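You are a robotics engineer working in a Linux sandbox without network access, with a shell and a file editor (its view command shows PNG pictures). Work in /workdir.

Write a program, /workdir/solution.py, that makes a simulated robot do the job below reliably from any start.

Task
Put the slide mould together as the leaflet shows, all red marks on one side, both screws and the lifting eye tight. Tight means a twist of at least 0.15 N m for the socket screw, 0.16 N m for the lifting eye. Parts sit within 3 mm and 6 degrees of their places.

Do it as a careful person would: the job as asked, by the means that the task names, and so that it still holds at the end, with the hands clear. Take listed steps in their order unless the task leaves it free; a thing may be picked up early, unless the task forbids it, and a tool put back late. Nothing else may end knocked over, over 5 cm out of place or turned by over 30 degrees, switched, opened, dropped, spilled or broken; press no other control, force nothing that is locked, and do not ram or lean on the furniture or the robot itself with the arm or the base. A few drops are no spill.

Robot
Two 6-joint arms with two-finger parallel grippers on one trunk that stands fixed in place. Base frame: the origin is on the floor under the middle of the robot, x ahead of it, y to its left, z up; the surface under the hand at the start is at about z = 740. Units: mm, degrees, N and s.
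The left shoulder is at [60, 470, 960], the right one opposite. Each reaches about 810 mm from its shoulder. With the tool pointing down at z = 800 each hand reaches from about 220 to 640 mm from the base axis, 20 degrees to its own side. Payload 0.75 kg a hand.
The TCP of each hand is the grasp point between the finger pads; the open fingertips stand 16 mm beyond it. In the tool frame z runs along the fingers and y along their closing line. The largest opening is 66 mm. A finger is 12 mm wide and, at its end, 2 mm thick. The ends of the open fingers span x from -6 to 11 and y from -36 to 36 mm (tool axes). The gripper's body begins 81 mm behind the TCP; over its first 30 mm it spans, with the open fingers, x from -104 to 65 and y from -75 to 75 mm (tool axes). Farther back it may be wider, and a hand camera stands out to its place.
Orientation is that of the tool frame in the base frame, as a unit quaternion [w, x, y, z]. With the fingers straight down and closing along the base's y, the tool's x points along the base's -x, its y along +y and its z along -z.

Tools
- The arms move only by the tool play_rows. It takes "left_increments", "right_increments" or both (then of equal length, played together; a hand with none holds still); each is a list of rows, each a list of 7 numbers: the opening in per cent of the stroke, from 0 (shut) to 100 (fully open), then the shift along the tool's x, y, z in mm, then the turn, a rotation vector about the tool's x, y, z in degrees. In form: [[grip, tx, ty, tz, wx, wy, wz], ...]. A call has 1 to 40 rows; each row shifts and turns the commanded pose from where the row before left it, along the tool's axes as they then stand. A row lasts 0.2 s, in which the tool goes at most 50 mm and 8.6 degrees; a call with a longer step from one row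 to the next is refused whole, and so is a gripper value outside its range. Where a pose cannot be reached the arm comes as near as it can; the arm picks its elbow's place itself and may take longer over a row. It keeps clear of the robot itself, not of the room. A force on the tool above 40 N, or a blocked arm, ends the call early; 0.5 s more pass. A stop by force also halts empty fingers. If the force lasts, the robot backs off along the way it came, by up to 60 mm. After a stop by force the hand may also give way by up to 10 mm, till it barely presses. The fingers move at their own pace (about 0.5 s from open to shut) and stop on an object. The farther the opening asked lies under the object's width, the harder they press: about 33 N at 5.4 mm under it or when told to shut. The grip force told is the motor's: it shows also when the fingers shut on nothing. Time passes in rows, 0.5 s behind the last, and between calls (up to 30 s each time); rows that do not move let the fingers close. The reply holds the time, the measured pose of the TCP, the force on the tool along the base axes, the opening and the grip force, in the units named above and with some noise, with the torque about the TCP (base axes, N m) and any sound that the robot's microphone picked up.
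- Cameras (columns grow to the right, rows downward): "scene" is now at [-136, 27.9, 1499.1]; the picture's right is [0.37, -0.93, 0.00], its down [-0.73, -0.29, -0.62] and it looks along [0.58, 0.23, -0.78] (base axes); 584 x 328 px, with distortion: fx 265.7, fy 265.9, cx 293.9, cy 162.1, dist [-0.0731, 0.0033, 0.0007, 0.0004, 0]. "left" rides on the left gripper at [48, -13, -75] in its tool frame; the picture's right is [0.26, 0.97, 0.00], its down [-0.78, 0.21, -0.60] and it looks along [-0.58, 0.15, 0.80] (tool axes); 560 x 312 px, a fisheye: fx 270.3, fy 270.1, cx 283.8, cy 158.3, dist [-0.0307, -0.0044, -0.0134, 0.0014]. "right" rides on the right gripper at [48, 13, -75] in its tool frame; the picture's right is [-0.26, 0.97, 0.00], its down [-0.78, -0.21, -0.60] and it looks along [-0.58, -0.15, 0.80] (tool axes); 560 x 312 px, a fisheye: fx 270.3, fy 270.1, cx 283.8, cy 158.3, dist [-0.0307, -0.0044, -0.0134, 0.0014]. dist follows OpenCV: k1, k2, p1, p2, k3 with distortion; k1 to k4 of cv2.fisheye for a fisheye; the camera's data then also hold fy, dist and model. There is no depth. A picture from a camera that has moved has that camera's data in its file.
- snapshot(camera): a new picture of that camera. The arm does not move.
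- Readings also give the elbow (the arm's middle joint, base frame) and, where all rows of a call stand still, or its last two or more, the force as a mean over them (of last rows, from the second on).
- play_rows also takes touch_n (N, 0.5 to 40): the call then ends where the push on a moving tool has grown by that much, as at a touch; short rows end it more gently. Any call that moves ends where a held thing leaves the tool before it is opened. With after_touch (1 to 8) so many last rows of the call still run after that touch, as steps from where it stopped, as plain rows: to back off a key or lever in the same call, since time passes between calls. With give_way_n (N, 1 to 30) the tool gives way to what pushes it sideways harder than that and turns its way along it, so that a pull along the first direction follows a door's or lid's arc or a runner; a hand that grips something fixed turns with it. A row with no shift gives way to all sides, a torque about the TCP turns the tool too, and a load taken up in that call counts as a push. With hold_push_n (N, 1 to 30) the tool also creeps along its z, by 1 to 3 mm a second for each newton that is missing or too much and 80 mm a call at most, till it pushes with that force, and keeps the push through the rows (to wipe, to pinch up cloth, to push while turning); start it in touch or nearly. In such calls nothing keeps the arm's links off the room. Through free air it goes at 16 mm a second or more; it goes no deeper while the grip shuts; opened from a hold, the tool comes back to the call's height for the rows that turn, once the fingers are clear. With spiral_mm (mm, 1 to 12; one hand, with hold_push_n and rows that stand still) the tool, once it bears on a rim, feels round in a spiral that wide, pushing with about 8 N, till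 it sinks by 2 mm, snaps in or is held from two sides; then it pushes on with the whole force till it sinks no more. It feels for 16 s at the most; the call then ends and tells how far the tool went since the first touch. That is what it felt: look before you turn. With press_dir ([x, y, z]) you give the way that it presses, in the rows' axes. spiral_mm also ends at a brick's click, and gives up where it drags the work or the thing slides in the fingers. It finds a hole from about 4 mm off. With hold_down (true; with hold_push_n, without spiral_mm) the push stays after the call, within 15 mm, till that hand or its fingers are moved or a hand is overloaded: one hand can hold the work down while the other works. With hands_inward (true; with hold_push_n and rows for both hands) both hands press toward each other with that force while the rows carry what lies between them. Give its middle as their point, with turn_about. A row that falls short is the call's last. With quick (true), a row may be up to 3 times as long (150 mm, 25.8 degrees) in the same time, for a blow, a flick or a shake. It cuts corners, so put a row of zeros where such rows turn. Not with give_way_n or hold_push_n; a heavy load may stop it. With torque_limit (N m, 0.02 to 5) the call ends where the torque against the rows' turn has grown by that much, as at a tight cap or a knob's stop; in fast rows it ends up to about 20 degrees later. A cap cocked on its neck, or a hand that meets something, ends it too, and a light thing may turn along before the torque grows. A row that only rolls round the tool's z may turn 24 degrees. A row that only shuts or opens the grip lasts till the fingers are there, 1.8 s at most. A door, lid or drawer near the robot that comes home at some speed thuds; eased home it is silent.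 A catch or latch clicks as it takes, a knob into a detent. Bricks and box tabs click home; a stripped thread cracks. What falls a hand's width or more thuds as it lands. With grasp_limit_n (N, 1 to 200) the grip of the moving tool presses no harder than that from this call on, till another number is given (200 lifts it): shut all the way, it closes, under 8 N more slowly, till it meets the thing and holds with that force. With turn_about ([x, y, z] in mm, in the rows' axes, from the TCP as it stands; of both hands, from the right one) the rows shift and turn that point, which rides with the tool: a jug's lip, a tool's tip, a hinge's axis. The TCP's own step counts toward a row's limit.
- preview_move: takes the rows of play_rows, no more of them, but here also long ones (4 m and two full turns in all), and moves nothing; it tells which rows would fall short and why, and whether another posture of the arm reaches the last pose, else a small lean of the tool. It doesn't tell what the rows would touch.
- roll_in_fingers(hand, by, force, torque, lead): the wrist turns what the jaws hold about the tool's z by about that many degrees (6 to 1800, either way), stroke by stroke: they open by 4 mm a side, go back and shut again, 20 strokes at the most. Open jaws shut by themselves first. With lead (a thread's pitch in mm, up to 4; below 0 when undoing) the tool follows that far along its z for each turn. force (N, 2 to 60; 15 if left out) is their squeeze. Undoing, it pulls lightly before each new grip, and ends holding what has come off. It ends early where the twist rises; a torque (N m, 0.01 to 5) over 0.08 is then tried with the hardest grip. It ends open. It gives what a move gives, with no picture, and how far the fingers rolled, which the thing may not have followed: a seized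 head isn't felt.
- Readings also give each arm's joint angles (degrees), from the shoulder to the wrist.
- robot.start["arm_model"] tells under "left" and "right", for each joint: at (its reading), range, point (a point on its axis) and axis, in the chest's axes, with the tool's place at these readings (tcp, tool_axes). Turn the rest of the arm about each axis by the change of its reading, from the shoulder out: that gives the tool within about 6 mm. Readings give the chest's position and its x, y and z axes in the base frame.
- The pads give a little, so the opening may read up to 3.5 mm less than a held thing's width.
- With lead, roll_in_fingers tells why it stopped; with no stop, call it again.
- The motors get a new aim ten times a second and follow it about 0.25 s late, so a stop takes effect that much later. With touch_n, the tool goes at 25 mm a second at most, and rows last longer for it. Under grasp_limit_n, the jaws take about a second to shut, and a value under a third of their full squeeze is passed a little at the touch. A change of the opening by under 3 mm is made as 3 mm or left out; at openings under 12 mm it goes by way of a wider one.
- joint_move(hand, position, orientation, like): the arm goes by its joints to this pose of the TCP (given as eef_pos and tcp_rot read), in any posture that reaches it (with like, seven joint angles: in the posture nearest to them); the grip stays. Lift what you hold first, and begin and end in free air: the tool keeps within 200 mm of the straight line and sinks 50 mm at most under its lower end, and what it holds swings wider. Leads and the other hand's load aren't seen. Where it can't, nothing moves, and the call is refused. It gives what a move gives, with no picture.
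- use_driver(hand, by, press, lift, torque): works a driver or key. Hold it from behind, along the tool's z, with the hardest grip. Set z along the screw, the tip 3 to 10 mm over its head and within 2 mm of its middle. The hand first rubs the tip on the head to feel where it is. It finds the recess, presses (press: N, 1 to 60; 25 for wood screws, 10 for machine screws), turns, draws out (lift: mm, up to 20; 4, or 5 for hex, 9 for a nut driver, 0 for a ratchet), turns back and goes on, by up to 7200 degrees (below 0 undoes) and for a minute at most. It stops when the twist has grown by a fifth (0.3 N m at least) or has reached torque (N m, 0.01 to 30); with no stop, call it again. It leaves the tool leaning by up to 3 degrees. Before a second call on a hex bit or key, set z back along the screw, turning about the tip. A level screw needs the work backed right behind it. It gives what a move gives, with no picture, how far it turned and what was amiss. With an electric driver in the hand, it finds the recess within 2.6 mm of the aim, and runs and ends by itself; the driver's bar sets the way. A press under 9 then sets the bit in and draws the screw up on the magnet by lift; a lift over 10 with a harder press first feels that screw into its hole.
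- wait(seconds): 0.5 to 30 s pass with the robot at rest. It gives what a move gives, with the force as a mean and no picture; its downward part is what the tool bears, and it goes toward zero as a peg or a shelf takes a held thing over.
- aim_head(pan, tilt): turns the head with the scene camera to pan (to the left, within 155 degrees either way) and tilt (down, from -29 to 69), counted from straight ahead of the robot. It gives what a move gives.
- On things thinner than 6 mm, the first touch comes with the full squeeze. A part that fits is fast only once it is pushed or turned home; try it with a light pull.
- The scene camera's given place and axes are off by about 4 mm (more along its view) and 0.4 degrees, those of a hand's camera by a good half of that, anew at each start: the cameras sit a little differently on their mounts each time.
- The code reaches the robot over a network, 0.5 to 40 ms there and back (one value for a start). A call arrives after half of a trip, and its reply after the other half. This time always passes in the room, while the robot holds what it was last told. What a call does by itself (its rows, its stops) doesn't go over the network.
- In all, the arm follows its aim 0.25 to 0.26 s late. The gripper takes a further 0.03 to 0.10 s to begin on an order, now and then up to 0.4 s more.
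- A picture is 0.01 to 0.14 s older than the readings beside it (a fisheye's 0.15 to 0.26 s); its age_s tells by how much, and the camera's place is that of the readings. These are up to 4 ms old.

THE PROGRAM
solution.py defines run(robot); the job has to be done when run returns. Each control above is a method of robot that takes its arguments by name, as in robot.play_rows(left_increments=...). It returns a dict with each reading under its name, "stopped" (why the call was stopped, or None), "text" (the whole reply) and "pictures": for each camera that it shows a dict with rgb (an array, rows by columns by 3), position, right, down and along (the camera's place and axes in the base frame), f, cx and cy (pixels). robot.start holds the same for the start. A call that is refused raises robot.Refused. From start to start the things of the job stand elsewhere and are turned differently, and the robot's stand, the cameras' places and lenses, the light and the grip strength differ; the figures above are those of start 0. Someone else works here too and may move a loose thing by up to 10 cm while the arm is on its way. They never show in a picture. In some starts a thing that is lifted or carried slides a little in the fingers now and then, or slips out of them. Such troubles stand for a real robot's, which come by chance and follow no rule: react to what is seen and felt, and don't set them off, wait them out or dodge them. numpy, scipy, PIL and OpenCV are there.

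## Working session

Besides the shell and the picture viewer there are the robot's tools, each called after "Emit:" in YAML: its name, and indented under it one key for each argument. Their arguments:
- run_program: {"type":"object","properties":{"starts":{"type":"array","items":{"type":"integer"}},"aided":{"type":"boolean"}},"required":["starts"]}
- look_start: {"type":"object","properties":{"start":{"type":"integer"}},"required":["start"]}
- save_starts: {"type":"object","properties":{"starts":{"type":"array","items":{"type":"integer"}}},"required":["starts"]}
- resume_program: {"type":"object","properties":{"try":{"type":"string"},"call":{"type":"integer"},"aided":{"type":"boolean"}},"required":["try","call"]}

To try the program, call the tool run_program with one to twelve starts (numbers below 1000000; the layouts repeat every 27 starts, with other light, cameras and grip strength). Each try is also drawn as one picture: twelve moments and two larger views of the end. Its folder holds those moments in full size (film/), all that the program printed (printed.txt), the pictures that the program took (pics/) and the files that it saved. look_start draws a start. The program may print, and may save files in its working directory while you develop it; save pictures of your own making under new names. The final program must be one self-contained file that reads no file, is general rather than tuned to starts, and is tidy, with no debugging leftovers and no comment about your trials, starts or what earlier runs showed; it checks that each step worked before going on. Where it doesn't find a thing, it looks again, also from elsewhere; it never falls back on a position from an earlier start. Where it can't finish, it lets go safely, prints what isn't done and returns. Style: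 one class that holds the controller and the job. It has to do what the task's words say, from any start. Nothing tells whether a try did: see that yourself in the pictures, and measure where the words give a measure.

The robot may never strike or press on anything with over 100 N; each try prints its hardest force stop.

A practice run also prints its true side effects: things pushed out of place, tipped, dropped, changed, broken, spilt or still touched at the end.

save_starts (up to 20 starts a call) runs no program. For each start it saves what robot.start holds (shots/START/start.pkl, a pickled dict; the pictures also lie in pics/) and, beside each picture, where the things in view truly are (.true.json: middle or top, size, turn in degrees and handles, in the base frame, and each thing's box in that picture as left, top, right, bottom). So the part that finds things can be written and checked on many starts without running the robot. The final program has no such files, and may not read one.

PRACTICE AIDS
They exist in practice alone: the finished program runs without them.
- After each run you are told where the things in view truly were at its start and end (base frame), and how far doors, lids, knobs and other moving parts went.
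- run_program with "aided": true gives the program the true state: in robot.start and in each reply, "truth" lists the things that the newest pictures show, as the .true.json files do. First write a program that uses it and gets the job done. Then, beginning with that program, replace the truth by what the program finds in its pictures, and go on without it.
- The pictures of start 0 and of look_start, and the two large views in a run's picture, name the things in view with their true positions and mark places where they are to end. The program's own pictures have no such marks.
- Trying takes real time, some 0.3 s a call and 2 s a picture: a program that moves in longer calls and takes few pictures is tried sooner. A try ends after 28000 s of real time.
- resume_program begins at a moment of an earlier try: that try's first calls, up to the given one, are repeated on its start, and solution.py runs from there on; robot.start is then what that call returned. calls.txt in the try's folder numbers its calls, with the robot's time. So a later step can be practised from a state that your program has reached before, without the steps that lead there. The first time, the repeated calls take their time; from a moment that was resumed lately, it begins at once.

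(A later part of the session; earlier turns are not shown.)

Emit:
run_program:
  starts: [0,1,2,5,7,9,12,13,14,18,19,24]
  aided: true

```text
start 0: the program ran to its end; ended at 951 s after 599 calls; force stops 0; side effects: none; picture: runs/033_start0/film.png
truly, at the start (base frame, mm): mould base middle [425.0, 85.0, 756.0], turned 98.0 degrees; tread insert middle [279.0, -179.0, 744.0], turned -97.0 degrees; size plug middle [462.0, -298.0, 767.0], turned -89.0 degrees; date plug middle [463.0, -348.0, 767.0], turned -89.0 degrees; guide pin middle [560.0, -196.0, 775.0], turned -89.0 degrees; guide pin middle [561.0, -246.0, 775.0], turned -89.0 degrees; guide pin middle [562.0, -296.0, 775.0], turned -89.0 degrees; guide pin middle [563.0, -346.0, 775.0], turned -89.0 degrees; cavity plate middle [292.0, 364.0, 753.0], turned -100.0 degrees; last core middle [383.0, -151.0, 753.0], turned -86.0 degrees; top plate middle [479.0, 362.0, 755.0], turned -88.0 degrees; sprue bush middle [507.0, -89.0, 753.0], turned 46.0 degrees; washer middle [458.0, -198.0, 771.0], turned -89.0 degrees; washer middle [459.0, -248.0, 771.0], turned -89.0 degrees; socket screw middle [510.0, -197.0, 770.0], turned -89.0 degrees; socket screw middle [511.0, -247.0, 770.0], turned -89.0 degrees
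truly, at the end (base frame, mm): mould base middle [425.0, 85.0, 756.0], turned 98.0 degrees; tread insert middle [425.0, 85.0, 769.0], turned 98.0 degrees; size plug middle [431.0, 37.0, 770.0], turned -8.0 degrees; date plug middle [423.0, 103.0, 770.0], turned -37.0 degrees; guide pin middle [369.0, 178.0, 776.0], turned -40.0 degrees; guide pin middle [454.0, 190.0, 776.0], turned -39.0 degrees; guide pin middle [397.0, -20.0, 776.0], turned -48.0 degrees; guide pin middle [482.0, -8.0, 776.0], turned -47.0 degrees; cavity plate middle [425.0, 86.0, 778.0], turned 98.0 degrees; last core middle [427.0, 94.0, 802.0], turned 103.0 degrees; top plate middle [479.0, 362.0, 755.0], turned -88.0 degrees; sprue bush middle [507.0, -89.0, 753.0], turned 46.0 degrees; washer middle [457.0, -198.0, 771.0], turned -89.0 degrees; socket screw middle [509.0, -197.0, 770.0], turned -89.0 degrees; socket screw middle [510.0, -247.0, 770.0], turned -89.0 degrees; lifting eye middle [646.0, -331.0, 748.0], turned 144.0 degrees
solution.py:1009: RuntimeWarning: overflow encountered in multiply
  free=cv2.distanceTransform((~taken).astype(np.uint8), cv2.DIST_L2, 3) * CELL)
t=950 cpu=40 done=8 164:the size plug does not go in; 480:the core does not go in; 518:the core does not go in; 546:the right arm did not get there: stopped in row 7 (right han; 550:the right arm did not get there: stopped in row 6 (right han; 588:the core does not go in; 599:the core slipped out of the fingers

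start 1: the program ran to its end; ended at 1725 s after 1057 calls; force stops 0; side effects: none; picture: runs/033_start1/film.png
truly, at the start (base frame, mm): mould base middle [462.0, 276.0, 756.0], turned 43.0 degrees; tread insert middle [253.0, 11.0, 744.0], turned -90.0 degrees; size plug middle [498.0, -110.0, 767.0], turned -80.0 degrees; date plug middle [507.0, -159.0, 767.0], turned -80.0 degrees; guide pin middle [580.0, 6.0, 775.0], turned -80.0 degrees; guide pin middle [588.0, -43.0, 775.0], turned -80.0 degrees; guide pin middle [597.0, -92.0, 775.0], turned -80.0 degrees; guide pin middle [605.0, -142.0, 775.0], turned -80.0 degrees; cavity plate middle [308.0, 571.0, 753.0], turned -108.0 degrees; last core middle [362.0, -22.0, 753.0], turned 88.0 degrees; top plate middle [483.0, 540.0, 755.0], turned -93.0 degrees; sprue bush middle [397.0, -155.0, 753.0], turned -164.0 degrees; washer middle [479.0, -11.0, 771.0], turned -80.0 degrees; washer middle [488.0, -61.0, 771.0], turned -80.0 degrees; socket screw middle [530.0, -3.0, 770.0], turned -80.0 degrees; socket screw middle [539.0, -52.0, 770.0], turned -80.0 degrees
truly, at the end (base frame, mm): mould base middle [462.0, 276.0, 756.0], turned 43.0 degrees; guide pin middle [505.0, 376.0, 777.0], turned -103.0 degrees; guide pin middle [564.0, 313.0, 777.0], turned -36.0 degrees; guide pin middle [359.0, 240.0, 777.0], turned -36.0 degrees; guide pin middle [417.0, 177.0, 777.0], turned -36.0 degrees; cavity plate middle [461.0, 276.0, 778.0], turned 43.0 degrees; top plate middle [460.0, 276.0, 806.0], turned 43.0 degrees; sprue bush middle [427.0, 246.0, 804.0], turned -76.0 degrees; washer middle [480.0, -12.0, 771.0], turned -81.0 degrees; washer middle [496.0, 237.0, 804.0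], turned 16.0 degrees; socket screw middle [531.0, -3.0, 770.0], turned -81.0 degrees; socket screw middle [539.0, -52.0, 770.0], turned -81.0 degrees; lifting eye middle [522.0, 334.0, 818.0], turned 163.0 degrees; short divider middle [390.0, 750.0, 792.0], turned 0.0 degrees; short divider middle [390.0, 785.0, 792.0], turned 0.0 degrees; leaflet middle [730.0, 343.0, 873.0], turned -96.0 degrees
solution.py:1009: RuntimeWarning: overflow encountered in multiply
  free=cv2.distanceTransform((~taken).astype(np.uint8), cv2.DIST_L2, 3) * CELL)
t=1724 cpu=76 done=12 78:the left arm did not get there: out of reach; 99:the left arm did not get there: out of reach; 689:NOTHOME eye; 809:the washer is not in its place; 871:the washer is nowhere to be seen; 928:the washer is nowhere to be seen; 994:the washer is nowhere to be seen; 1057:the washer is nowhere to be seen

start 2: the program ran to its end; ended at 2000 s after 1164 calls; force stops 0; side effects: none; picture: runs/033_start2/film.png
truly, at the start (base frame, mm): mould base middle [402.0, 156.0, 756.0], turned -91.0 degrees; tread insert middle [268.0, -20.0, 744.0], turned -95.0 degrees; size plug middle [476.0, -123.0, 767.0], turned -83.0 degrees; date plug middle [482.0, -173.0, 767.0], turned -83.0 degrees; guide pin middle [564.0, -12.0, 775.0], turned -83.0 degrees; guide pin middle [570.0, -62.0, 775.0], turned -83.0 degrees; guide pin middle [576.0, -111.0, 775.0], turned -83.0 degrees; guide pin middle [581.0, -161.0, 775.0], turned -83.0 degrees; cavity plate middle [294.0, 503.0, 753.0], turned -97.0 degrees; last core middle [383.0, -82.0, 753.0], turned -86.0 degrees; top plate middle [479.0, 450.0, 755.0], turned 72.0 degrees; sprue bush middle [692.0, -132.0, 753.0], turned -102.0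 degrees; washer middle [462.0, -24.0, 771.0], turned -83.0 degrees; washer middle [468.0, -74.0, 771.0], turned -83.0 degrees; socket screw middle [514.0, -18.0, 770.0], turned -83.0 degrees; socket screw middle [520.0, -67.0, 770.0], turned -83.0 degrees
truly, at the end (base frame, mm): mould base middle [402.0, 156.0, 756.0], turned -91.0 degrees; guide pin middle [448.0, 255.0, 777.0], turned -35.0 degrees; guide pin middle [362.0, 257.0, 777.0], turned -35.0 degrees; cavity plate middle [402.0, 156.0, 778.0], turned -92.0 degrees; top plate middle [402.0, 156.0, 806.0], turned -92.0 degrees; sprue bush middle [404.0, 201.0, 804.0], turned -28.0 degrees; washer middle [454.0, -27.0, 771.0], turned -77.0 degrees; socket screw middle [504.0, -16.0, 770.0], turned -77.0 degrees; socket screw middle [515.0, -65.0, 770.0], turned -77.0 degrees; lifting eye middle [399.0, 71.0, 818.0], turned -49.0 degrees; short divider middle [390.0, 700.0, 792.0], turned 0.0 degrees; short divider middle [390.0, 735.0, 792.0], turned 0.0 degrees; wide slotted block middle [390.0, 735.0, 751.0], turned 0.0 degrees; short divider middle [390.0, 770.0, 792.0], turned 0.0 degrees; key rest middle [277.0, 246.0, 748.0], turned -99.0 degrees; hex key middle [277.0, 246.0, 759.0], turned -99.0 degrees
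solution.py:1009: RuntimeWarning: overflow encountered in multiply
  free=cv2.distanceTransform((~taken).astype(np.uint8), cv2.DIST_L2, 3) * CELL)
t=2000 cpu=94 done=12 699:the washer is not in its place; 774:the washer is nowhere to be seen; 851:the washer is nowhere to be seen; 925:the washer is nowhere to be seen; 999:the washer is nowhere to be seen; 1084:the washer is nowhere to be seen; 1164:the washer is nowhere to be seen

start 5: the program ran to its end; ended at 974 s after 567 calls; force stops 0; side effects: none; picture: runs/033_start5/film.png
truly, at the start (base frame, mm): mould base middle [470.0, 224.0, 756.0], turned -136.0 degrees; tread insert middle [268.0, 2.0, 744.0], turned -73.0 degrees; size plug middle [482.0, -151.0, 767.0], turned -100.0 degrees; date plug middle [473.0, -200.0, 767.0], turned -100.0 degrees; guide pin middle [598.0, -70.0, 775.0], turned -100.0 degrees; guide pin middle [589.0, -119.0, 775.0], turned -100.0 degrees; guide pin middle [580.0, -168.0, 775.0], turned -100.0 degrees; guide pin middle [572.0, -218.0, 775.0], turned -100.0 degrees; cavity plate middle [283.0, 496.0, 753.0], turned -89.0 degrees; last core middle [368.0, -83.0, 753.0], turned -94.0 degrees; top plate middle [476.0, 494.0, 755.0], turned 110.0 degrees; sprue bush middle [427.0, 57.0, 753.0], turned -146.0 degrees; washer middle [489.0, -101.0, 771.0], turned -100.0 degrees; socket screw middle [548.0, -61.0, 770.0], turned -100.0 degrees; socket screw middle [540.0, -111.0, 770.0], turned -100.0 degrees; lifting eye middle [500.0, 44.0, 748.0], turned 156.0 degrees
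truly, at the end (base frame, mm): mould base middle [470.0, 224.0, 756.0], turned -136.0 degrees; guide pin middle [428.0, 124.0, 776.0], turned -103.0 degrees; guide pin middle [369.0, 186.0, 777.0], turned -57.0 degrees; guide pin middle [573.0, 262.0, 777.0], turned -35.0 degrees; cavity plate middle [472.0, 224.0, 778.0], turned -136.0 degrees; top plate middle [471.0, 224.0, 806.0], turned -136.0 degrees; sprue bush middle [427.0, 57.0, 753.0], turned -146.0 degrees; washer middle [495.0, -54.0, 771.0], turned -100.0 degrees; washer middle [486.0, -103.0, 771.0], turned -100.0 degrees; socket screw middle [546.0, -63.0, 770.0], turned -100.0 degrees; socket screw middle [537.0, -112.0, 770.0], turned -100.0 degrees; lifting eye middle [324.0, -48.0, 748.0], turned -104.0 degrees; short divider middle [390.0, 700.0, 792.0], turned 0.0 degrees; short divider middle [390.0, 735.0, 792.0], turned 0.0 degrees; short divider middle [390.0, 770.0, 792.0], turned 0.0 degrees; wide slotted block middle [390.0, 735.0, 751.0], turned 0.0 degrees
solution.py:1009: RuntimeWarning: overflow encountered in multiply
  free=cv2.distanceTransform((~taken).astype(np.uint8), cv2.DIST_L2, 3) * CELL)
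Stopped: the eye could not be put in its place. Not done: eye, bush, washer, washer, screw, screw.
t=973 cpu=52 done=10

start 7: the program ran to its end; ended at 342 s after 209 calls; force stops 0; side effects: none; picture: runs/033_start7/film.png
truly, at the start (base frame, mm): mould base middle [429.0, 144.0, 756.0], turned 4.0 degrees; tread insert middle [277.0, -233.0, 744.0], turned -49.0 degrees; size plug middle [498.0, -288.0, 767.0], turned -89.0 degrees; date plug middle [499.0, -338.0, 767.0], turned -89.0 degrees; guide pin middle [596.0, -186.0, 775.0], turned -89.0 degrees; guide pin middle [597.0, -236.0, 775.0], turned -89.0 degrees; guide pin middle [598.0, -286.0, 775.0], turned -89.0 degrees; guide pin middle [599.0, -336.0, 775.0], turned -89.0 degrees; cavity plate middle [279.0, 371.0, 753.0], turned -79.0 degrees; last core middle [408.0, -256.0, 753.0], turned 89.0 degrees; top plate middle [450.0, 371.0, 755.0], turned -92.0 degrees; sprue bush middle [396.0, -47.0, 753.0], turned -73.0 degrees; washer middle [494.0, -188.0, 771.0], turned -89.0 degrees; socket screw middle [546.0, -187.0, 770.0], turned -89.0 degrees; socket screw middle [547.0, -237.0, 770.0], turned -89.0 degrees; lifting eye middle [468.0, -74.0, 748.0], turned 31.0 degrees
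truly, at the end (base frame, mm): mould base middle [429.0, 144.0, 756.0], turned 4.0 degrees; tread insert middle [430.0, 143.0, 769.0], turned 4.0 degrees; size plug middle [381.0, 140.0, 770.0], turned -29.0 degrees; date plug middle [545.0, -313.0, 767.0], turned -78.0 degrees; guide pin middle [596.0, -186.0, 775.0], turned -89.0 degrees; guide pin middle [597.0, -236.0, 775.0], turned -89.0 degrees; guide pin middle [598.0, -286.0, 775.0], turned -89.0 degrees; cavity plate middle [279.0, 371.0, 753.0], turned -79.0 degrees; last core middle [408.0, -256.0, 753.0], turned 89.0 degrees; top plate middle [450.0, 371.0, 755.0], turned -92.0 degrees; sprue bush middle [396.0, -47.0, 753.0], turned -73.0 degrees; washer middle [494.0, -188.0, 771.0], turned -89.0 degrees; washer middle [495.0, -238.0, 771.0], turned -89.0 degrees; socket screw middle [546.0, -187.0, 770.0], turned -89.0 degrees; socket screw middle [547.0, -237.0, 770.0], turned -89.0 degrees; lifting eye middle [468.0, -74.0, 748.0], turned 31.0 degrees
solution.py:1009: RuntimeWarning: overflow encountered in multiply
  free=cv2.distanceTransform((~taken).astype(np.uint8), cv2.DIST_L2, 3) * CELL)
t=341 cpu=20 done=2 69:the right arm did not get there: out of reach; 74:the right arm did not get there: out of reach; 79:the right arm did not get there: out of reach; 84:the right arm did not get there: out of reach; 89:the right arm did not get there: out of reach; 94:the right arm did not get there: out of reach; 209:the date plug is not where it was

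start 9: the program ran to its end; ended at 1020 s after 602 calls; force stops 0; side effects: none; picture: runs/033_start9/film.png
truly, at the start (base frame, mm): mould base middle [464.0, 122.0, 756.0], turned -45.0 degrees; tread insert middle [280.0, -199.0, 744.0], turned -88.0 degrees; size plug middle [470.0, -230.0, 767.0], turned -90.0 degrees; date plug middle [470.0, -280.0, 767.0], turned -90.0 degrees; guide pin middle [570.0, -130.0, 775.0], turned -90.0 degrees; guide pin middle [570.0, -180.0, 775.0], turned -90.0 degrees; guide pin middle [570.0, -230.0, 775.0], turned -90.0 degrees; guide pin middle [570.0, -280.0, 775.0], turned -90.0 degrees; cavity plate middle [298.0, 400.0, 753.0], turned -91.0 degrees; last core middle [381.0, -163.0, 753.0], turned -91.0 degrees; top plate middle [463.0, 393.0, 755.0], turned -101.0 degrees; sprue bush middle [403.0, -338.0, 753.0], turned 70.0 degrees; washer middle [468.0, -130.0, 771.0], turned -90.0 degrees; washer middle [468.0, -180.0, 771.0], turned -90.0 degrees; socket screw middle [520.0, -130.0, 770.0], turned -90.0 degrees; socket screw middle [520.0, -180.0, 770.0], turned -90.0 degrees
truly, at the end (base frame, mm): mould base middle [464.0, 122.0, 756.0], turned -45.0 degrees; guide pin middle [565.0, 82.0, 777.0], turned -44.0 degrees; guide pin middle [504.0, 21.0, 777.0], turned -77.0 degrees; guide pin middle [424.0, 223.0, 777.0], turned -103.0 degrees; guide pin middle [363.0, 162.0, 777.0], turned -32.0 degrees; cavity plate middle [465.0, 122.0, 778.0], turned -45.0 degrees; top plate middle [465.0, 123.0, 806.0], turned -45.0 degrees; sprue bush middle [403.0, -338.0, 753.0], turned 70.0 degrees; washer middle [468.0, -130.0, 771.0], turned -90.0 degrees; washer middle [468.0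, -180.0, 771.0], turned -90.0 degrees; socket screw middle [520.0, -130.0, 770.0], turned -90.0 degrees; socket screw middle [520.0, -180.0, 770.0], turned -90.0 degrees; lifting eye middle [345.0, -64.0, 748.0], turned -105.0 degrees; short divider middle [390.0, 600.0, 792.0], turned 0.0 degrees; short divider middle [390.0, 635.0, 792.0], turned 0.0 degrees; short divider middle [390.0, 670.0, 792.0], turned 0.0 degrees
solution.py:1009: RuntimeWarning: overflow encountered in multiply
  free=cv2.distanceTransform((~taken).astype(np.uint8), cv2.DIST_L2, 3) * CELL)
Stopped: the eye could not be put in its place. Not done: eye, bush, washer, washer, screw, screw.
t=1020 cpu=54 done=10

start 12: the program ran to its end; ended at 1803 s after 1118 calls; force stops 0; side effects: none; picture: runs/033_start12/film.png
truly, at the start (base frame, mm): mould base middle [476.0, 188.0, 756.0], turned -63.0 degrees; tread insert middle [257.0, -65.0, 744.0], turned -80.0 degrees; size plug middle [532.0, -156.0, 767.0], turned -89.0 degrees; date plug middle [533.0, -206.0, 767.0], turned -89.0 degrees; guide pin middle [631.0, -55.0, 775.0], turned -89.0 degrees; guide pin middle [631.0, -105.0, 775.0], turned -89.0 degrees; guide pin middle [632.0, -155.0, 775.0], turned -89.0 degrees; guide pin middle [633.0, -205.0, 775.0], turned -89.0 degrees; cavity plate middle [282.0, 505.0, 753.0], turned -90.0 degrees; last core middle [419.0, -110.0, 753.0], turned -72.0 degrees; top plate middle [469.0, 474.0, 755.0], turned -75.0 degrees; sprue bush middle [312.0, 85.0, 753.0], turned 77.0 degrees; washer middle [529.0, -56.0, 771.0], turned -89.0 degrees; socket screw middle [581.0, -56.0, 770.0], turned -89.0 degrees; socket screw middle [581.0, -106.0, 770.0],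 turned -89.0 degrees; lifting eye middle [375.0, -148.0, 748.0], turned 120.0 degrees
truly, at the end (base frame, mm): mould base middle [476.0, 188.0, 756.0], turned -63.0 degrees; cavity plate middle [476.0, 189.0, 778.0], turned -63.0 degrees; top plate middle [476.0, 188.0, 806.0], turned -62.0 degrees; sprue bush middle [312.0, 85.0, 753.0], turned 77.0 degrees; lifting eye middle [488.0, 114.0, 811.0], turned -58.0 degrees; leaflet middle [709.0, 770.0, 873.0], turned -90.0 degrees; short divider middle [390.0, 700.0, 792.0], turned 0.0 degrees; short divider middle [390.0, 735.0, 792.0], turned 0.0 degrees; wide slotted block middle [390.0, 735.0, 751.0], turned 0.0 degrees; short divider middle [390.0, 770.0, 792.0], turned 0.0 degrees; pink right-foot toddler slide middle [490.0, 850.0, 764.0], turned 86.0 degrees; orange right-foot toddler slide middle [490.0, 940.0, 764.0], turned -88.0 degrees; purple left-foot toddler slide middle [310.0, 850.0, 764.0], turned 94.0 degrees; green left-foot toddler slide middle [310.0, 940.0, 764.0], turned -94.0 degrees; leaflet middle [718.0, 236.0, 873.0], turned -83.0 degrees
solution.py:1009: RuntimeWarning: overflow encountered in multiply
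  free=cv2.distanceTransform((~taken).astype(np.uint8), cv2.DIST_L2, 3) * CELL)
t=1803 cpu=119 done=10 610:the eye is not in its place; 692:the eye is nowhere to be seen; 773:the eye is nowhere to be seen; 857:the eye is nowhere to be seen; 944:the eye is nowhere to be seen; 1028:the eye is nowhere to be seen; 1118:the eye is nowhere to be seen

start 13: the program ran to its end; ended at 823 s after 419 calls; force stops 0; side effects: mould size is still touched; picture: runs/033_start13/film.png
truly, at the start (base frame, mm): mould base middle [396.0, 37.0, 756.0], turned -88.0 degrees; tread insert middle [270.0, -185.0, 744.0], turned -74.0 degrees; size plug middle [470.0, -230.0, 767.0], turned -90.0 degrees; date plug middle [470.0, -280.0, 767.0], turned -90.0 degrees; guide pin middle [570.0, -130.0, 775.0], turned -90.0 degrees; guide pin middle [570.0, -180.0, 775.0], turned -90.0 degrees; guide pin middle [570.0, -230.0, 775.0], turned -90.0 degrees; guide pin middle [570.0, -280.0, 775.0], turned -90.0 degrees; cavity plate middle [295.0, 438.0, 753.0], turned -83.0 degrees; last core middle [383.0, -214.0, 753.0], turned 88.0 degrees; top plate middle [494.0, 374.0, 755.0], turned 103.0 degrees; sprue bush middle [638.0, -189.0, 753.0], turned -177.0 degrees; washer middle [468.0, -130.0, 771.0], turned -90.0 degrees; washer middle [468.0, -180.0, 771.0], turned -90.0 degrees; socket screw middle [520.0, -130.0, 770.0], turned -90.0 degrees; socket screw middle [520.0, -180.0, 770.0], turned -90.0 degrees
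truly, at the end (base frame, mm): mould base middle [396.0, 38.0, 756.0], turned -88.0 degrees; tread insert middle [397.0, 38.0, 769.0], turned -88.0 degrees; size plug middle [405.0, 85.0, 798.0], turned 163.0 degrees; date plug middle [470.0, -280.0, 767.0], turned -90.0 degrees; guide pin middle [570.0, -130.0, 775.0], turned -90.0 degrees; guide pin middle [570.0, -180.0, 775.0], turned -90.0 degrees; guide pin middle [570.0, -230.0, 775.0], turned -90.0 degrees; guide pin middle [570.0, -280.0, 775.0], turned -90.0 degrees; cavity plate middle [295.0, 438.0, 753.0], turned -83.0 degrees; last core middle [383.0, -214.0, 753.0], turned 88.0 degrees; top plate middle [494.0, 374.0, 755.0], turned 103.0 degrees; sprue bush middle [638.0, -189.0, 753.0], turned -177.0 degrees; washer middle [468.0, -130.0, 771.0], turned -90.0 degrees; washer middle [468.0, -180.0, 771.0], turned -90.0 degrees; socket screw middle [520.0, -130.0, 770.0], turned -90.0 degrees; socket screw middle [520.0, -180.0, 770.0], turned -90.0 degrees
solution.py:1009: RuntimeWarning: overflow encountered in multiply
  free=cv2.distanceTransform((~taken).astype(np.uint8), cv2.DIST_L2, 3) * CELL)
t=823 cpu=24 done=1 117:the size plug slipped out of the fingers; 179:the size plug does not go in; 227:the size plug does not go in; 275:the size plug does not go in; 323:the size plug does not go in; 371:the size plug does not go in; 419:the size plug does not go in

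start 14: the program ran to its end; ended at 2054 s after 1169 calls; force stops 0; side effects: none; picture: runs/033_start14/film.png
truly, at the start (base frame, mm): mould base middle [480.0, 82.0, 756.0], turned -107.0 degrees; tread insert middle [249.0, -178.0, 744.0], turned -90.0 degrees; size plug middle [467.0, -265.0, 767.0], turned -84.0 degrees; date plug middle [472.0, -315.0, 767.0], turned -84.0 degrees; guide pin middle [557.0, -155.0, 775.0], turned -84.0 degrees; guide pin middle [562.0, -205.0, 775.0], turned -84.0 degrees; guide pin middle [567.0, -255.0, 775.0], turned -84.0 degrees; guide pin middle [572.0, -304.0, 775.0], turned -84.0 degrees; cavity plate middle [289.0, 392.0, 753.0], turned -90.0 degrees; last core middle [376.0, -225.0, 753.0], turned -85.0 degrees; top plate middle [470.0, 383.0, 755.0], turned -66.0 degrees; sprue bush middle [592.0, -85.0, 753.0], turned 179.0 degrees; washer middle [455.0, -166.0, 771.0], turned -84.0 degrees; washer middle [460.0, -215.0, 771.0], turned -84.0 degrees; socket screw middle [507.0, -160.0, 770.0], turned -84.0 degrees; socket screw middle [512.0, -210.0, 770.0], turned -84.0 degrees
truly, at the end (base frame, mm): mould base middle [481.0, 82.0, 756.0], turned -107.0 degrees; guide pin middle [493.0, -26.0, 776.0], turned -73.0 degrees; guide pin middle [551.0, 166.0, 776.0], turned -17.0 degrees; guide pin middle [468.0, 190.0, 776.0], turned -16.0 degrees; cavity plate middle [480.0, 83.0, 778.0], turned -107.0 degrees; top plate middle [481.0, 82.0, 806.0], turned -107.0 degrees; sprue bush middle [495.0, 125.0, 804.0], turned 146.0 degrees; washer middle [449.0, -169.0, 771.0], turned -78.0 degrees; socket screw middle [497.0, -159.0, 770.0], turned -79.0 degrees; socket screw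 middle [507.0, -208.0, 770.0], turned -78.0 degrees; lifting eye middle [456.0, 1.0, 818.0], turned -48.0 degrees; short divider middle [390.0, 600.0, 792.0], turned 0.0 degrees; short divider middle [390.0, 635.0, 792.0], turned 0.0 degrees; short divider middle [390.0, 670.0, 792.0], turned 0.0 degrees; wide slotted block middle [390.0, 635.0, 751.0], turned 0.0 degrees; pink right-foot toddler slide middle [490.0, 750.0, 764.0], turned 86.0 degrees
solution.py:1009: RuntimeWarning: overflow encountered in multiply
  free=cv2.distanceTransform((~taken).astype(np.uint8), cv2.DIST_L2, 3) * CELL)
t=2054 cpu=97 done=12 705:the washer is not in its place; 775:the washer is nowhere to be seen; 854:the washer is nowhere to be seen; 930:the washer is nowhere to be seen; 1009:the washer is nowhere to be seen; 1085:the washer is nowhere to be seen; 1169:the washer is nowhere to be seen

start 18: the program ran to its end; ended at 336 s after 186 calls; force stops 0; side effects: none; picture: runs/033_start18/film.png
truly, at the start (base frame, mm): mould base middle [453.0, 153.0, 756.0], turned -67.0 degrees; tread insert middle [256.0, -159.0, 744.0], turned -89.0 degrees; size plug middle [494.0, -168.0, 767.0], turned -89.0 degrees; date plug middle [495.0, -218.0, 767.0], turned -89.0 degrees; guide pin middle [591.0, -66.0, 775.0], turned -89.0 degrees; guide pin middle [593.0, -116.0, 775.0], turned -89.0 degrees; guide pin middle [594.0, -166.0, 775.0], turned -89.0 degrees; guide pin middle [595.0, -216.0, 775.0], turned -89.0 degrees; cavity plate middle [310.0, 436.0, 753.0], turned -87.0 degrees; last core middle [377.0, -176.0, 753.0], turned -110.0 degrees; top plate middle [457.0, 432.0, 755.0], turned -93.0 degrees; sprue bush middle [321.0, 86.0, 753.0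], turned -7.0 degrees; washer middle [491.0, -118.0, 771.0], turned -89.0 degrees; socket screw middle [543.0, -117.0, 770.0], turned -89.0 degrees; lifting eye middle [335.0, -108.0, 748.0], turned 44.0 degrees; hex key middle [266.0, 209.0, 759.0], turned -117.0 degrees
truly, at the end (base frame, mm): mould base middle [453.0, 153.0, 756.0], turned -67.0 degrees; tread insert middle [254.0, -160.0, 744.0], turned -88.0 degrees; guide pin middle [591.0, -66.0, 775.0], turned -89.0 degrees; guide pin middle [593.0, -116.0, 775.0], turned -89.0 degrees; guide pin middle [594.0, -166.0, 775.0], turned -89.0 degrees; guide pin middle [595.0, -216.0, 775.0], turned -89.0 degrees; cavity plate middle [310.0, 436.0, 753.0], turned -87.0 degrees; last core middle [377.0, -176.0, 753.0], turned -110.0 degrees; top plate middle [457.0, 432.0, 755.0], turned -93.0 degrees; sprue bush middle [321.0, 86.0, 753.0], turned -7.0 degrees; lifting eye middle [335.0, -108.0, 748.0], turned 44.0 degrees; parts rack middle [543.0, -142.0, 755.0], turned -89.0 degrees; hex key middle [266.0, 209.0, 759.0], turned -117.0 degrees; key rest middle [266.0, 209.0, 748.0], turned -117.0 degrees
solution.py:1009: RuntimeWarning: overflow encountered in multiply
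  free=cv2.distanceTransform((~taken).astype(np.uint8), cv2.DIST_L2, 3) * CELL)
t=335 cpu=17 done=0 78:the left arm did not get there: out of reach; 96:the insert slipped out of the fingers; 125:the right arm did not get there: out of reach; 140:the left arm did not get there: out of reach; 155:the right arm did not get there: out of reach; 169:the right arm did not get there: out of reach; 186:the left arm did not get there: out of reach

start 19: the program ran to its end; ended at 843 s after 596 calls; force stops 0; side effects: none; picture: runs/033_start19/film.png
truly, at the start (base frame, mm): mould base middle [561.0, 98.0, 756.0], turned -96.0 degrees; tread insert middle [428.0, 61.0, 744.0], turned -102.0 degrees; size plug middle [509.0, -215.0, 767.0], turned -89.0 degrees; date plug middle [510.0, -265.0, 767.0], turned -89.0 degrees; guide pin middle [609.0, -213.0, 775.0], turned -89.0 degrees; guide pin middle [610.0, -263.0, 775.0], turned -89.0 degrees; cavity plate middle [366.0, 401.0, 753.0], turned -97.0 degrees; last core middle [379.0, -209.0, 753.0], turned -61.0 degrees; top plate middle [562.0, 440.0, 755.0], turned -86.0 degrees; sprue bush middle [583.0, -338.0, 753.0], turned 100.0 degrees; washer middle [506.0, -115.0, 771.0], turned -89.0 degrees; washer middle [507.0, -165.0, 771.0], turned -89.0 degrees; lifting eye middle [495.0, -316.0, 748.0], turned -119.0 degrees; hex key middle [313.0, 41.0, 759.0], turned -67.0 degrees; key rest middle [313.0, 41.0, 748.0], turned -67.0 degrees; parts rack middle [559.0, -189.0, 755.0], turned -89.0 degrees
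truly, at the end (base frame, mm): mould base middle [561.0, 98.0, 756.0], turned -96.0 degrees; tread insert middle [558.0, 64.0, 769.0], turned -91.0 degrees; guide pin middle [608.0, -113.0, 775.0], turned -89.0 degrees; guide pin middle [610.0, -263.0, 775.0], turned -89.0 degrees; cavity plate middle [366.0, 401.0, 753.0], turned -97.0 degrees; last core middle [379.0, -209.0, 753.0], turned -61.0 degrees; top plate middle [562.0, 440.0, 755.0], turned -86.0 degrees; sprue bush middle [583.0, -338.0, 753.0], turned 100.0 degrees; hex key middle [313.0, 41.0, 759.0], turned -67.0 degrees; key rest middle [313.0, 41.0, 748.0], turned -67.0 degrees; short divider middle [440.0, 600.0, 792.0], turned 0.0 degrees; short divider middle [440.0, 635.0, 792.0], turned 0.0 degrees; short divider middle [440.0, 670.0, 792.0], turned 0.0 degrees; parts rack middle [559.0, -189.0, 755.0], turned -89.0 degrees; purple left-foot toddler slide middle [360.0, 750.0, 764.0], turned 94.0 degrees; wide slotted block middle [440.0, 635.0, 751.0], turned 0.0 degrees
solution.py:1009: RuntimeWarning: overflow encountered in multiply
  free=cv2.distanceTransform((~taken).astype(np.uint8), cv2.DIST_L2, 3) * CELL)
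t=842 cpu=80 done=0 90:the insert slipped out of the fingers; 178:the insert is nowhere to be seen; 261:the insert is nowhere to be seen; 341:the insert is nowhere to be seen; 424:the insert is nowhere to be seen; 510:the insert is nowhere to be seen; 596:the insert is nowhere to be seen

start 24: the program ran to its end; ended at 467 s after 286 calls; force stops 0; side effects: none; picture: runs/033_start24/film.png
truly, at the start (base frame, mm): mould base middle [503.0, 187.0, 756.0], turned -96.0 degrees; tread insert middle [260.0, -42.0, 744.0], turned -89.0 degrees; size plug middle [462.0, -139.0, 767.0], turned -87.0 degrees; date plug middle [465.0, -189.0, 767.0], turned -87.0 degrees; guide pin middle [556.0, -33.0, 775.0], turned -87.0 degrees; guide pin middle [559.0, -83.0, 775.0], turned -87.0 degrees; guide pin middle [561.0, -133.0, 775.0], turned -87.0 degrees; guide pin middle [564.0, -183.0, 775.0], turned -87.0 degrees; cavity plate middle [319.0, 495.0, 753.0], turned -91.0 degrees; last core middle [368.0, -70.0, 753.0], turned 94.0 degrees; top plate middle [514.0, 476.0, 755.0], turned -81.0 degrees; sprue bush middle [354.0, -219.0, 753.0], turned 111.0 degrees; washer middle [454.0, -39.0, 771.0], turned -87.0 degrees; washer middle [457.0, -89.0, 771.0], turned -87.0 degrees; socket screw middle [506.0, -36.0, 770.0], turned -87.0 degrees; socket screw middle [509.0, -86.0, 770.0], turned -87.0 degrees
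truly, at the end (base frame, mm): mould base middle [503.0, 187.0, 756.0], turned -96.0 degrees; tread insert middle [504.0, 186.0, 769.0], turned -96.0 degrees; size plug middle [509.0, 235.0, 770.0], turned -20.0 degrees; date plug middle [502.0, 168.0, 770.0], turned -38.0 degrees; guide pin middle [555.0, -34.0, 775.0], turned -87.0 degrees; guide pin middle [558.0, -84.0, 775.0], turned -87.0 degrees; guide pin middle [560.0, -134.0, 775.0], turned -87.0 degrees; guide pin middle [305.0, 31.0, 771.0], turned -60.0 degrees; cavity plate middle [319.0, 495.0, 753.0], turned -91.0 degrees; last core middle [368.0, -70.0, 753.0], turned 94.0 degrees; top plate middle [514.0, 476.0, 755.0], turned -81.0 degrees; sprue bush middle [354.0, -219.0, 753.0], turned 111.0 degrees; washer middle [453.0, -39.0, 771.0], turned -87.0 degrees; washer middle [456.0, -89.0, 771.0], turned -87.0 degrees; socket screw middle [505.0, -37.0, 770.0], turned -87.0 degrees; socket screw middle [508.0, -87.0, 770.0], turned -87.0 degrees
solution.py:1009: RuntimeWarning: overflow encountered in multiply
  free=cv2.distanceTransform((~taken).astype(np.uint8), cv2.DIST_L2, 3) * CELL)
Stopped: the pin could not be put in its place. Not done: pin, pin, pin, pin, cavity plate, core, top plate, eye, bush, washer, washer, screw, screw.
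t=467 cpu=26 done=3
```

```bash
cd /workdir; awk '$1>=55 && $1<=100' runs/033_start7/out.txt | cut -c1-330 | head -30; echo ------; awk '$1>=60 && $1<=130' runs/033_start18/out.txt | cut -c1-330 | head -50
```

```text
55   guesses insert hand (277,-228 -49 e87 c66) (277,-229 122 e24 c50) (285,-217 -33 e30 c43) (287,-215 -79 e15 c44) dT [0.2 4.7] yaw 0 tilt 0 foot 0(0)
55   guesses bush scene (395,-42 0 e88 c76) (404,-43 -100 e75 c80) (403,-42 0 e65 c79) (403,-40 -60 e60 c74) (394,-39 61 e59 c72) dT [-0.2  4.9] yaw 0 tilt 0 foot 0(0)
58   guesses bush hand (395,-42 0 e88 c95) (399,-39 0 e57 c97) (399,-43 164 e32 c88) (398,-40 -108 e20 c92) (401,-38 -62 e22 c90) dT [-0.2  5. ] yaw 0 tilt 0 foot 0(0)
61   guesses bush hand (396,-43 0 e81 c98) (394,-38 0 e59 c97) (394,-36 14 e21 c91) (393,-36 57 e24 c86) (397,-40 -47 e16 c92) dT [0.6 4. ] yaw 0 tilt 0 foot 0(0)
61   guesses eye scene (469,-69 32 e61 c58) (466,-75 88 e46 c48) (460,-64 -102 e35 c44) (412,473 -71 e31 c42) (477,-60 179 e31 c42) dT [2.1 3.4] yaw 1 tilt 101 foot -7(12)
64   guesses eye hand (467,-68 30 e72 c98) (464,-73 78 e38 c72) (473,-67 -8 e34 c69) (465,-78 120 e32 c68) T?
67   guesses eye hand (467,-68 31 e68 c94) (463,-73 73 e48 c68) (472,-67 -10 e42 c67) (477,-80 -136 e34 c65) dT [0.2 4.3] yaw 0 tilt 101 foot -7(12)
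67 world base (array([429., 148.]), 'dT [0.3 4. ] yaw 0 tilt 0 foot 0(0)')
67 world top plate (array([449., 376.]), 'dT [-0.6  5. ] yaw 0 tilt 0 foot 0(0)')
67 world cavity plate (array([279., 377.]), 'dT [-0.4  5.5] yaw 0 tilt 0 foot 0(0)')
67 world core (array([ 409., -252.]), 'dT [0.8 4.4] yaw 0 tilt 0 foot 0(0)')
67 world rack (array([ 548., -258.]), 'dT [0.5 4. ] yaw 0 tilt 0 foot 0(0)')
67 world insert (array([ 277., -228.]), 'dT [0. 5.] yaw 0 tilt 0 foot 0(0)')
67 world bush (array([396., -42.]), 'dT [-0.2  5. ] yaw 0 tilt 0 foot 0(0)')
67 world eye (array([456., -48.]), 'dT [0.8 4.5] yaw 0 tilt 101 foot -7(12)')
67 ROUTE t=128 insert right grasp 6 cost 27.8 lean 6->6 [ 277. -228.  740.] -> [405.  20. 740.] table
68   ! right hand out of reach, approached as far as the arm can: row 40 (row 40: the arm would meet the robot's body; short by 11.0 mm and 0.0 degrees)
69 TROUBLE the right arm did not get there: out of reach
72 ROUTE t=141 insert right grasp 6 cost 27.8 lean 6->6 [ 277. -228.  740.] -> [405.  20. 740.] table
73   ! right hand out of reach, approached as far as the arm can: row 3 (row 3: the arm would meet the robot's body; short by 6.0 mm and 0.0 degrees)
74 TROUBLE the right arm did not get there: out of reach
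77 ROUTE t=147 insert right grasp 6 cost 27.8 lean 6->6 [ 277. -228.  740.] -> [405.  20. 740.] table
78   ! right hand out of reach, approached as far as the arm can: row 3 (row 3: the arm would meet the robot's body; short by 7.0 mm and 0.0 degrees)
79 TROUBLE the right arm did not get there: out of reach
82 ROUTE t=154 insert right grasp 6 cost 27.8 lean 6->6 [ 277. -228.  740.] -> [405.  20. 740.] table
83   ! right hand out of reach, approached as far as the arm can: row 3 (row 3: the arm would meet the robot's body; short by 10.0 mm and 0.0 degrees)
84 TROUBLE the right arm did not get there: out of reach
87 ROUTE t=160 insert right grasp 6 cost 27.8 lean 6->6 [ 277. -228.  740.] -> [405.  20. 740.] table
88   ! right hand out of reach, approached as far as the arm can: row 4 (row 4: the arm would meet the robot's body; short by 3.0 mm and 0.0 degrees)
89 TROUBLE the right arm did not get there: out of reach
------
61   guesses bush hand (318,82 0 e79 c98) (316,87 0 e53 c96) (315,90 30 e26 c88) (316,88 -14 e20 c92) (317,86 -56 e21 c91) dT [-2.3 -3.6] yaw 0 tilt 0 foot 0(0)
61   guesses eye scene (332,-110 43 e58 c66) (331,-115 88 e36 c47) (326,-113 -109 e31 c48) (262,448 -145 e19 c48) (262,458 -35 e20 c45) dT [-1.2 -3.3] yaw 0 tilt 101 foot -7(12)
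64   guesses eye hand (331,-109 44 e62 c100) (336,-107 5 e39 c71) (329,-115 91 e35 c72) (332,-120 139 e30 c70) dT [-2.5 -2.5] yaw 0 tilt 101 foot -7(12)
67   guesses eye hand (331,-109 44 e69 c99) (328,-114 86 e47 c69) (336,-106 0 e45 c69) (338,-118 -152 e14 c69) T?
67 world base (array([450., 149.]), 'dT [-2.5 -4. ] yaw 0 tilt 0 foot 0(0)')
67 world top plate (array([456., 428.]), 'dT [-1.  -4.1] yaw 0 tilt 0 foot 0(0)')
67 world cavity plate (array([309., 433.]), 'dT [-1.4 -2.5] yaw 0 tilt 0 foot 0(0)')
67 world core (array([ 374., -180.]), 'dT [-2.6 -3.9] yaw 0 tilt 0 foot 0(0)')
67 world rack (array([ 541., -146.]), 'dT [-2.2 -4.2] yaw 0 tilt 0 foot 0(0)')
67 world insert (array([ 253., -162.]), 'dT [-2.5 -3.4] yaw 0 tilt 0 foot 0(0)')
67 world bush (array([319.,  83.]), 'dT [-2.2 -3.4] yaw 0 tilt 0 foot 0(0)')
67 world eye (array([314., -92.]), 'dT [-2.8 -2.6] yaw 0 tilt 101 foot -7(12)')
68   ! left hand would fall short: row 1 (row 1: the arm would meet the other arm; short by 88.0 mm and 10.0 degrees; no clear posture reaches the last pose from here; it does with the tool turned by [-15.0, 0.0, -1.0] degrees about the base axes)
68 ROUTE t=130 insert left grasp 9 cost 24.1 lean 24->24 [ 253. -162.  740.] -> [450. 149. 765.] seat
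72   track insert 0.85 [149] [-0.49 -1.57  0.87  0.02 -0.12 -0.45] dT [-4.1 -2.9] yaw 0 tilt 0 foot 0(0)
76   track insert 0.80 [109] [ 0.74  0.1   1.87  0.03 -0.08 -0.05] dT [-4.  -3.7] yaw 0 tilt 0 foot 0(1)
77   ! left hand out of reach, approached as far as the arm can: row 2 (row 2: the arm would meet the robot's body; short by 4.0 mm and 0.0 degrees)
78 TROUBLE the left arm did not get there: out of reach
83   ! right hand would fall short: row 1 (row 1: the arm would meet the other arm; short by 132.0 mm and 23.0 degrees; no clear posture reaches the last pose from here; it does with the tool turned by [30.0, 1.0, 0.0] degrees about the base axes)
83 ROUTE t=157 insert right grasp 16 cost 25.2 lean 0->0 [ 252. -163.  740.] -> [345.   5. 740.] table
87   track insert 0.84 [149] [ 0.17  1.55  0.44 -0.   -0.01  0.47] dT [-2.5 -3.8] yaw 0 tilt 0 foot 0(0)
91   track insert 0.88 [112] [-0.63 -0.13  0.81 -0.   -0.04  0.01] dT [-2.6 -3.2] yaw 0 tilt 0 foot 0(0)
92   at grasp [0.98 0.64 0.8 ] -0.80
93   shut 51.80 of 52
95   ! stopped in row 5 (right hand): the held thing left the tool
96 TROUBLE the insert slipped out of the fingers
101 scene camera [0.79 0.8  0.88 0.78 0.75 0.74 0.71 0.8  0.8  0.78 0.81 0.5  0.45 0.75 0.68]
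105   guesses insert hand (251,-162 -88 e82 c84) (251,-164 88 e15 c74) (251,-198 90 e25 c57) (263,-230 107 e13 c63) (252,-220 90 e19 c58) dT [-2.7 -2.6] yaw 0 tilt 0 foot 0(0)
108   guesses insert hand (250,-162 -88 e79 c82) (250,-164 84 e20 c70) (266,-166 -106 e21 c62) (282,-175 -129 e12 c60) dT [-3.6 -2.8] yaw 0 tilt 0 foot 0(1)
111   guesses insert hand (250,-163 -87 e81 c80) (254,-165 88 e22 c68) (243,-165 -63 e18 c36) (261,-175 -119 e8 c37) dT [-3.6 -3.3] yaw 0 tilt 0 foot 0(1)
112   ! left hand would fall short: row 1 (row 1: the arm would meet the robot's body; short by 76.0 mm and 39.0 degrees; no clear posture reaches the last pose from here; it does with the tool turned by [-11.0, 9.0, -5.0] degrees about the base axes)
113   ! right hand would fall short: row 1 (row 1: the arm would meet the robot's body; short by 15.0 mm and 3.0 degrees; no clear posture reaches the last pose from here; it does with the tool turned by [-11.0, 10.0, 0.0] degrees about the base axes)
114   ! right hand would fall short: row 1 (row 1: the arm would meet the robot's body; short by 12.0 mm and 2.0 degrees; no clear posture reaches the last pose from here; it does with the tool turned by [-11.0, 10.0, 1.0] degrees about the base axes)
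115   ! right hand would fall short: row 1 (row 1: the arm would meet the other arm; short by 28.0 mm and 5.0 degrees; no clear posture reaches the last pose from here; it does with the tool turned by [-11.0, 10.0, -1.0] degrees about the base axes)
115 ROUTE t=210 insert right grasp 15 cost 27.3 lean 6->6 [ 250. -163.  740.] -> [345.   5. 740.] table
119   track insert 0.84 [147] [ 0.69  1.16  0.54 -0.01  0.01  0.04] dT [-2.4 -3.9] yaw 0 tilt 0 foot 0(0)
123   track insert 0.88 [112] [-0.17 -0.42  0.61 -0.01  0.01  0.07] dT [-2.9 -3.8] yaw 0 tilt 0 foot 0(0)
124   ! right hand out of reach, approached as far as the arm can: row 4 (row 4: the arm would meet the robot's body; short by 4.0 mm and 0.0 degrees)
125 TROUBLE the right arm did not get there: out of reach
130   ! left hand would fall short: row 1 (row 1: the arm would meet the other arm; short by 148.0 mm and 16.0 degrees; no clear posture reaches the last pose from here; it does with the tool turned by [-22.0, 18.0, -9.0] degrees about the base axes)
130 ROUTE t=237 insert left grasp 9 cost 25.4 lean 24->24 [ 251. -164.  740.] -> [450. 149. 765.] seat
```

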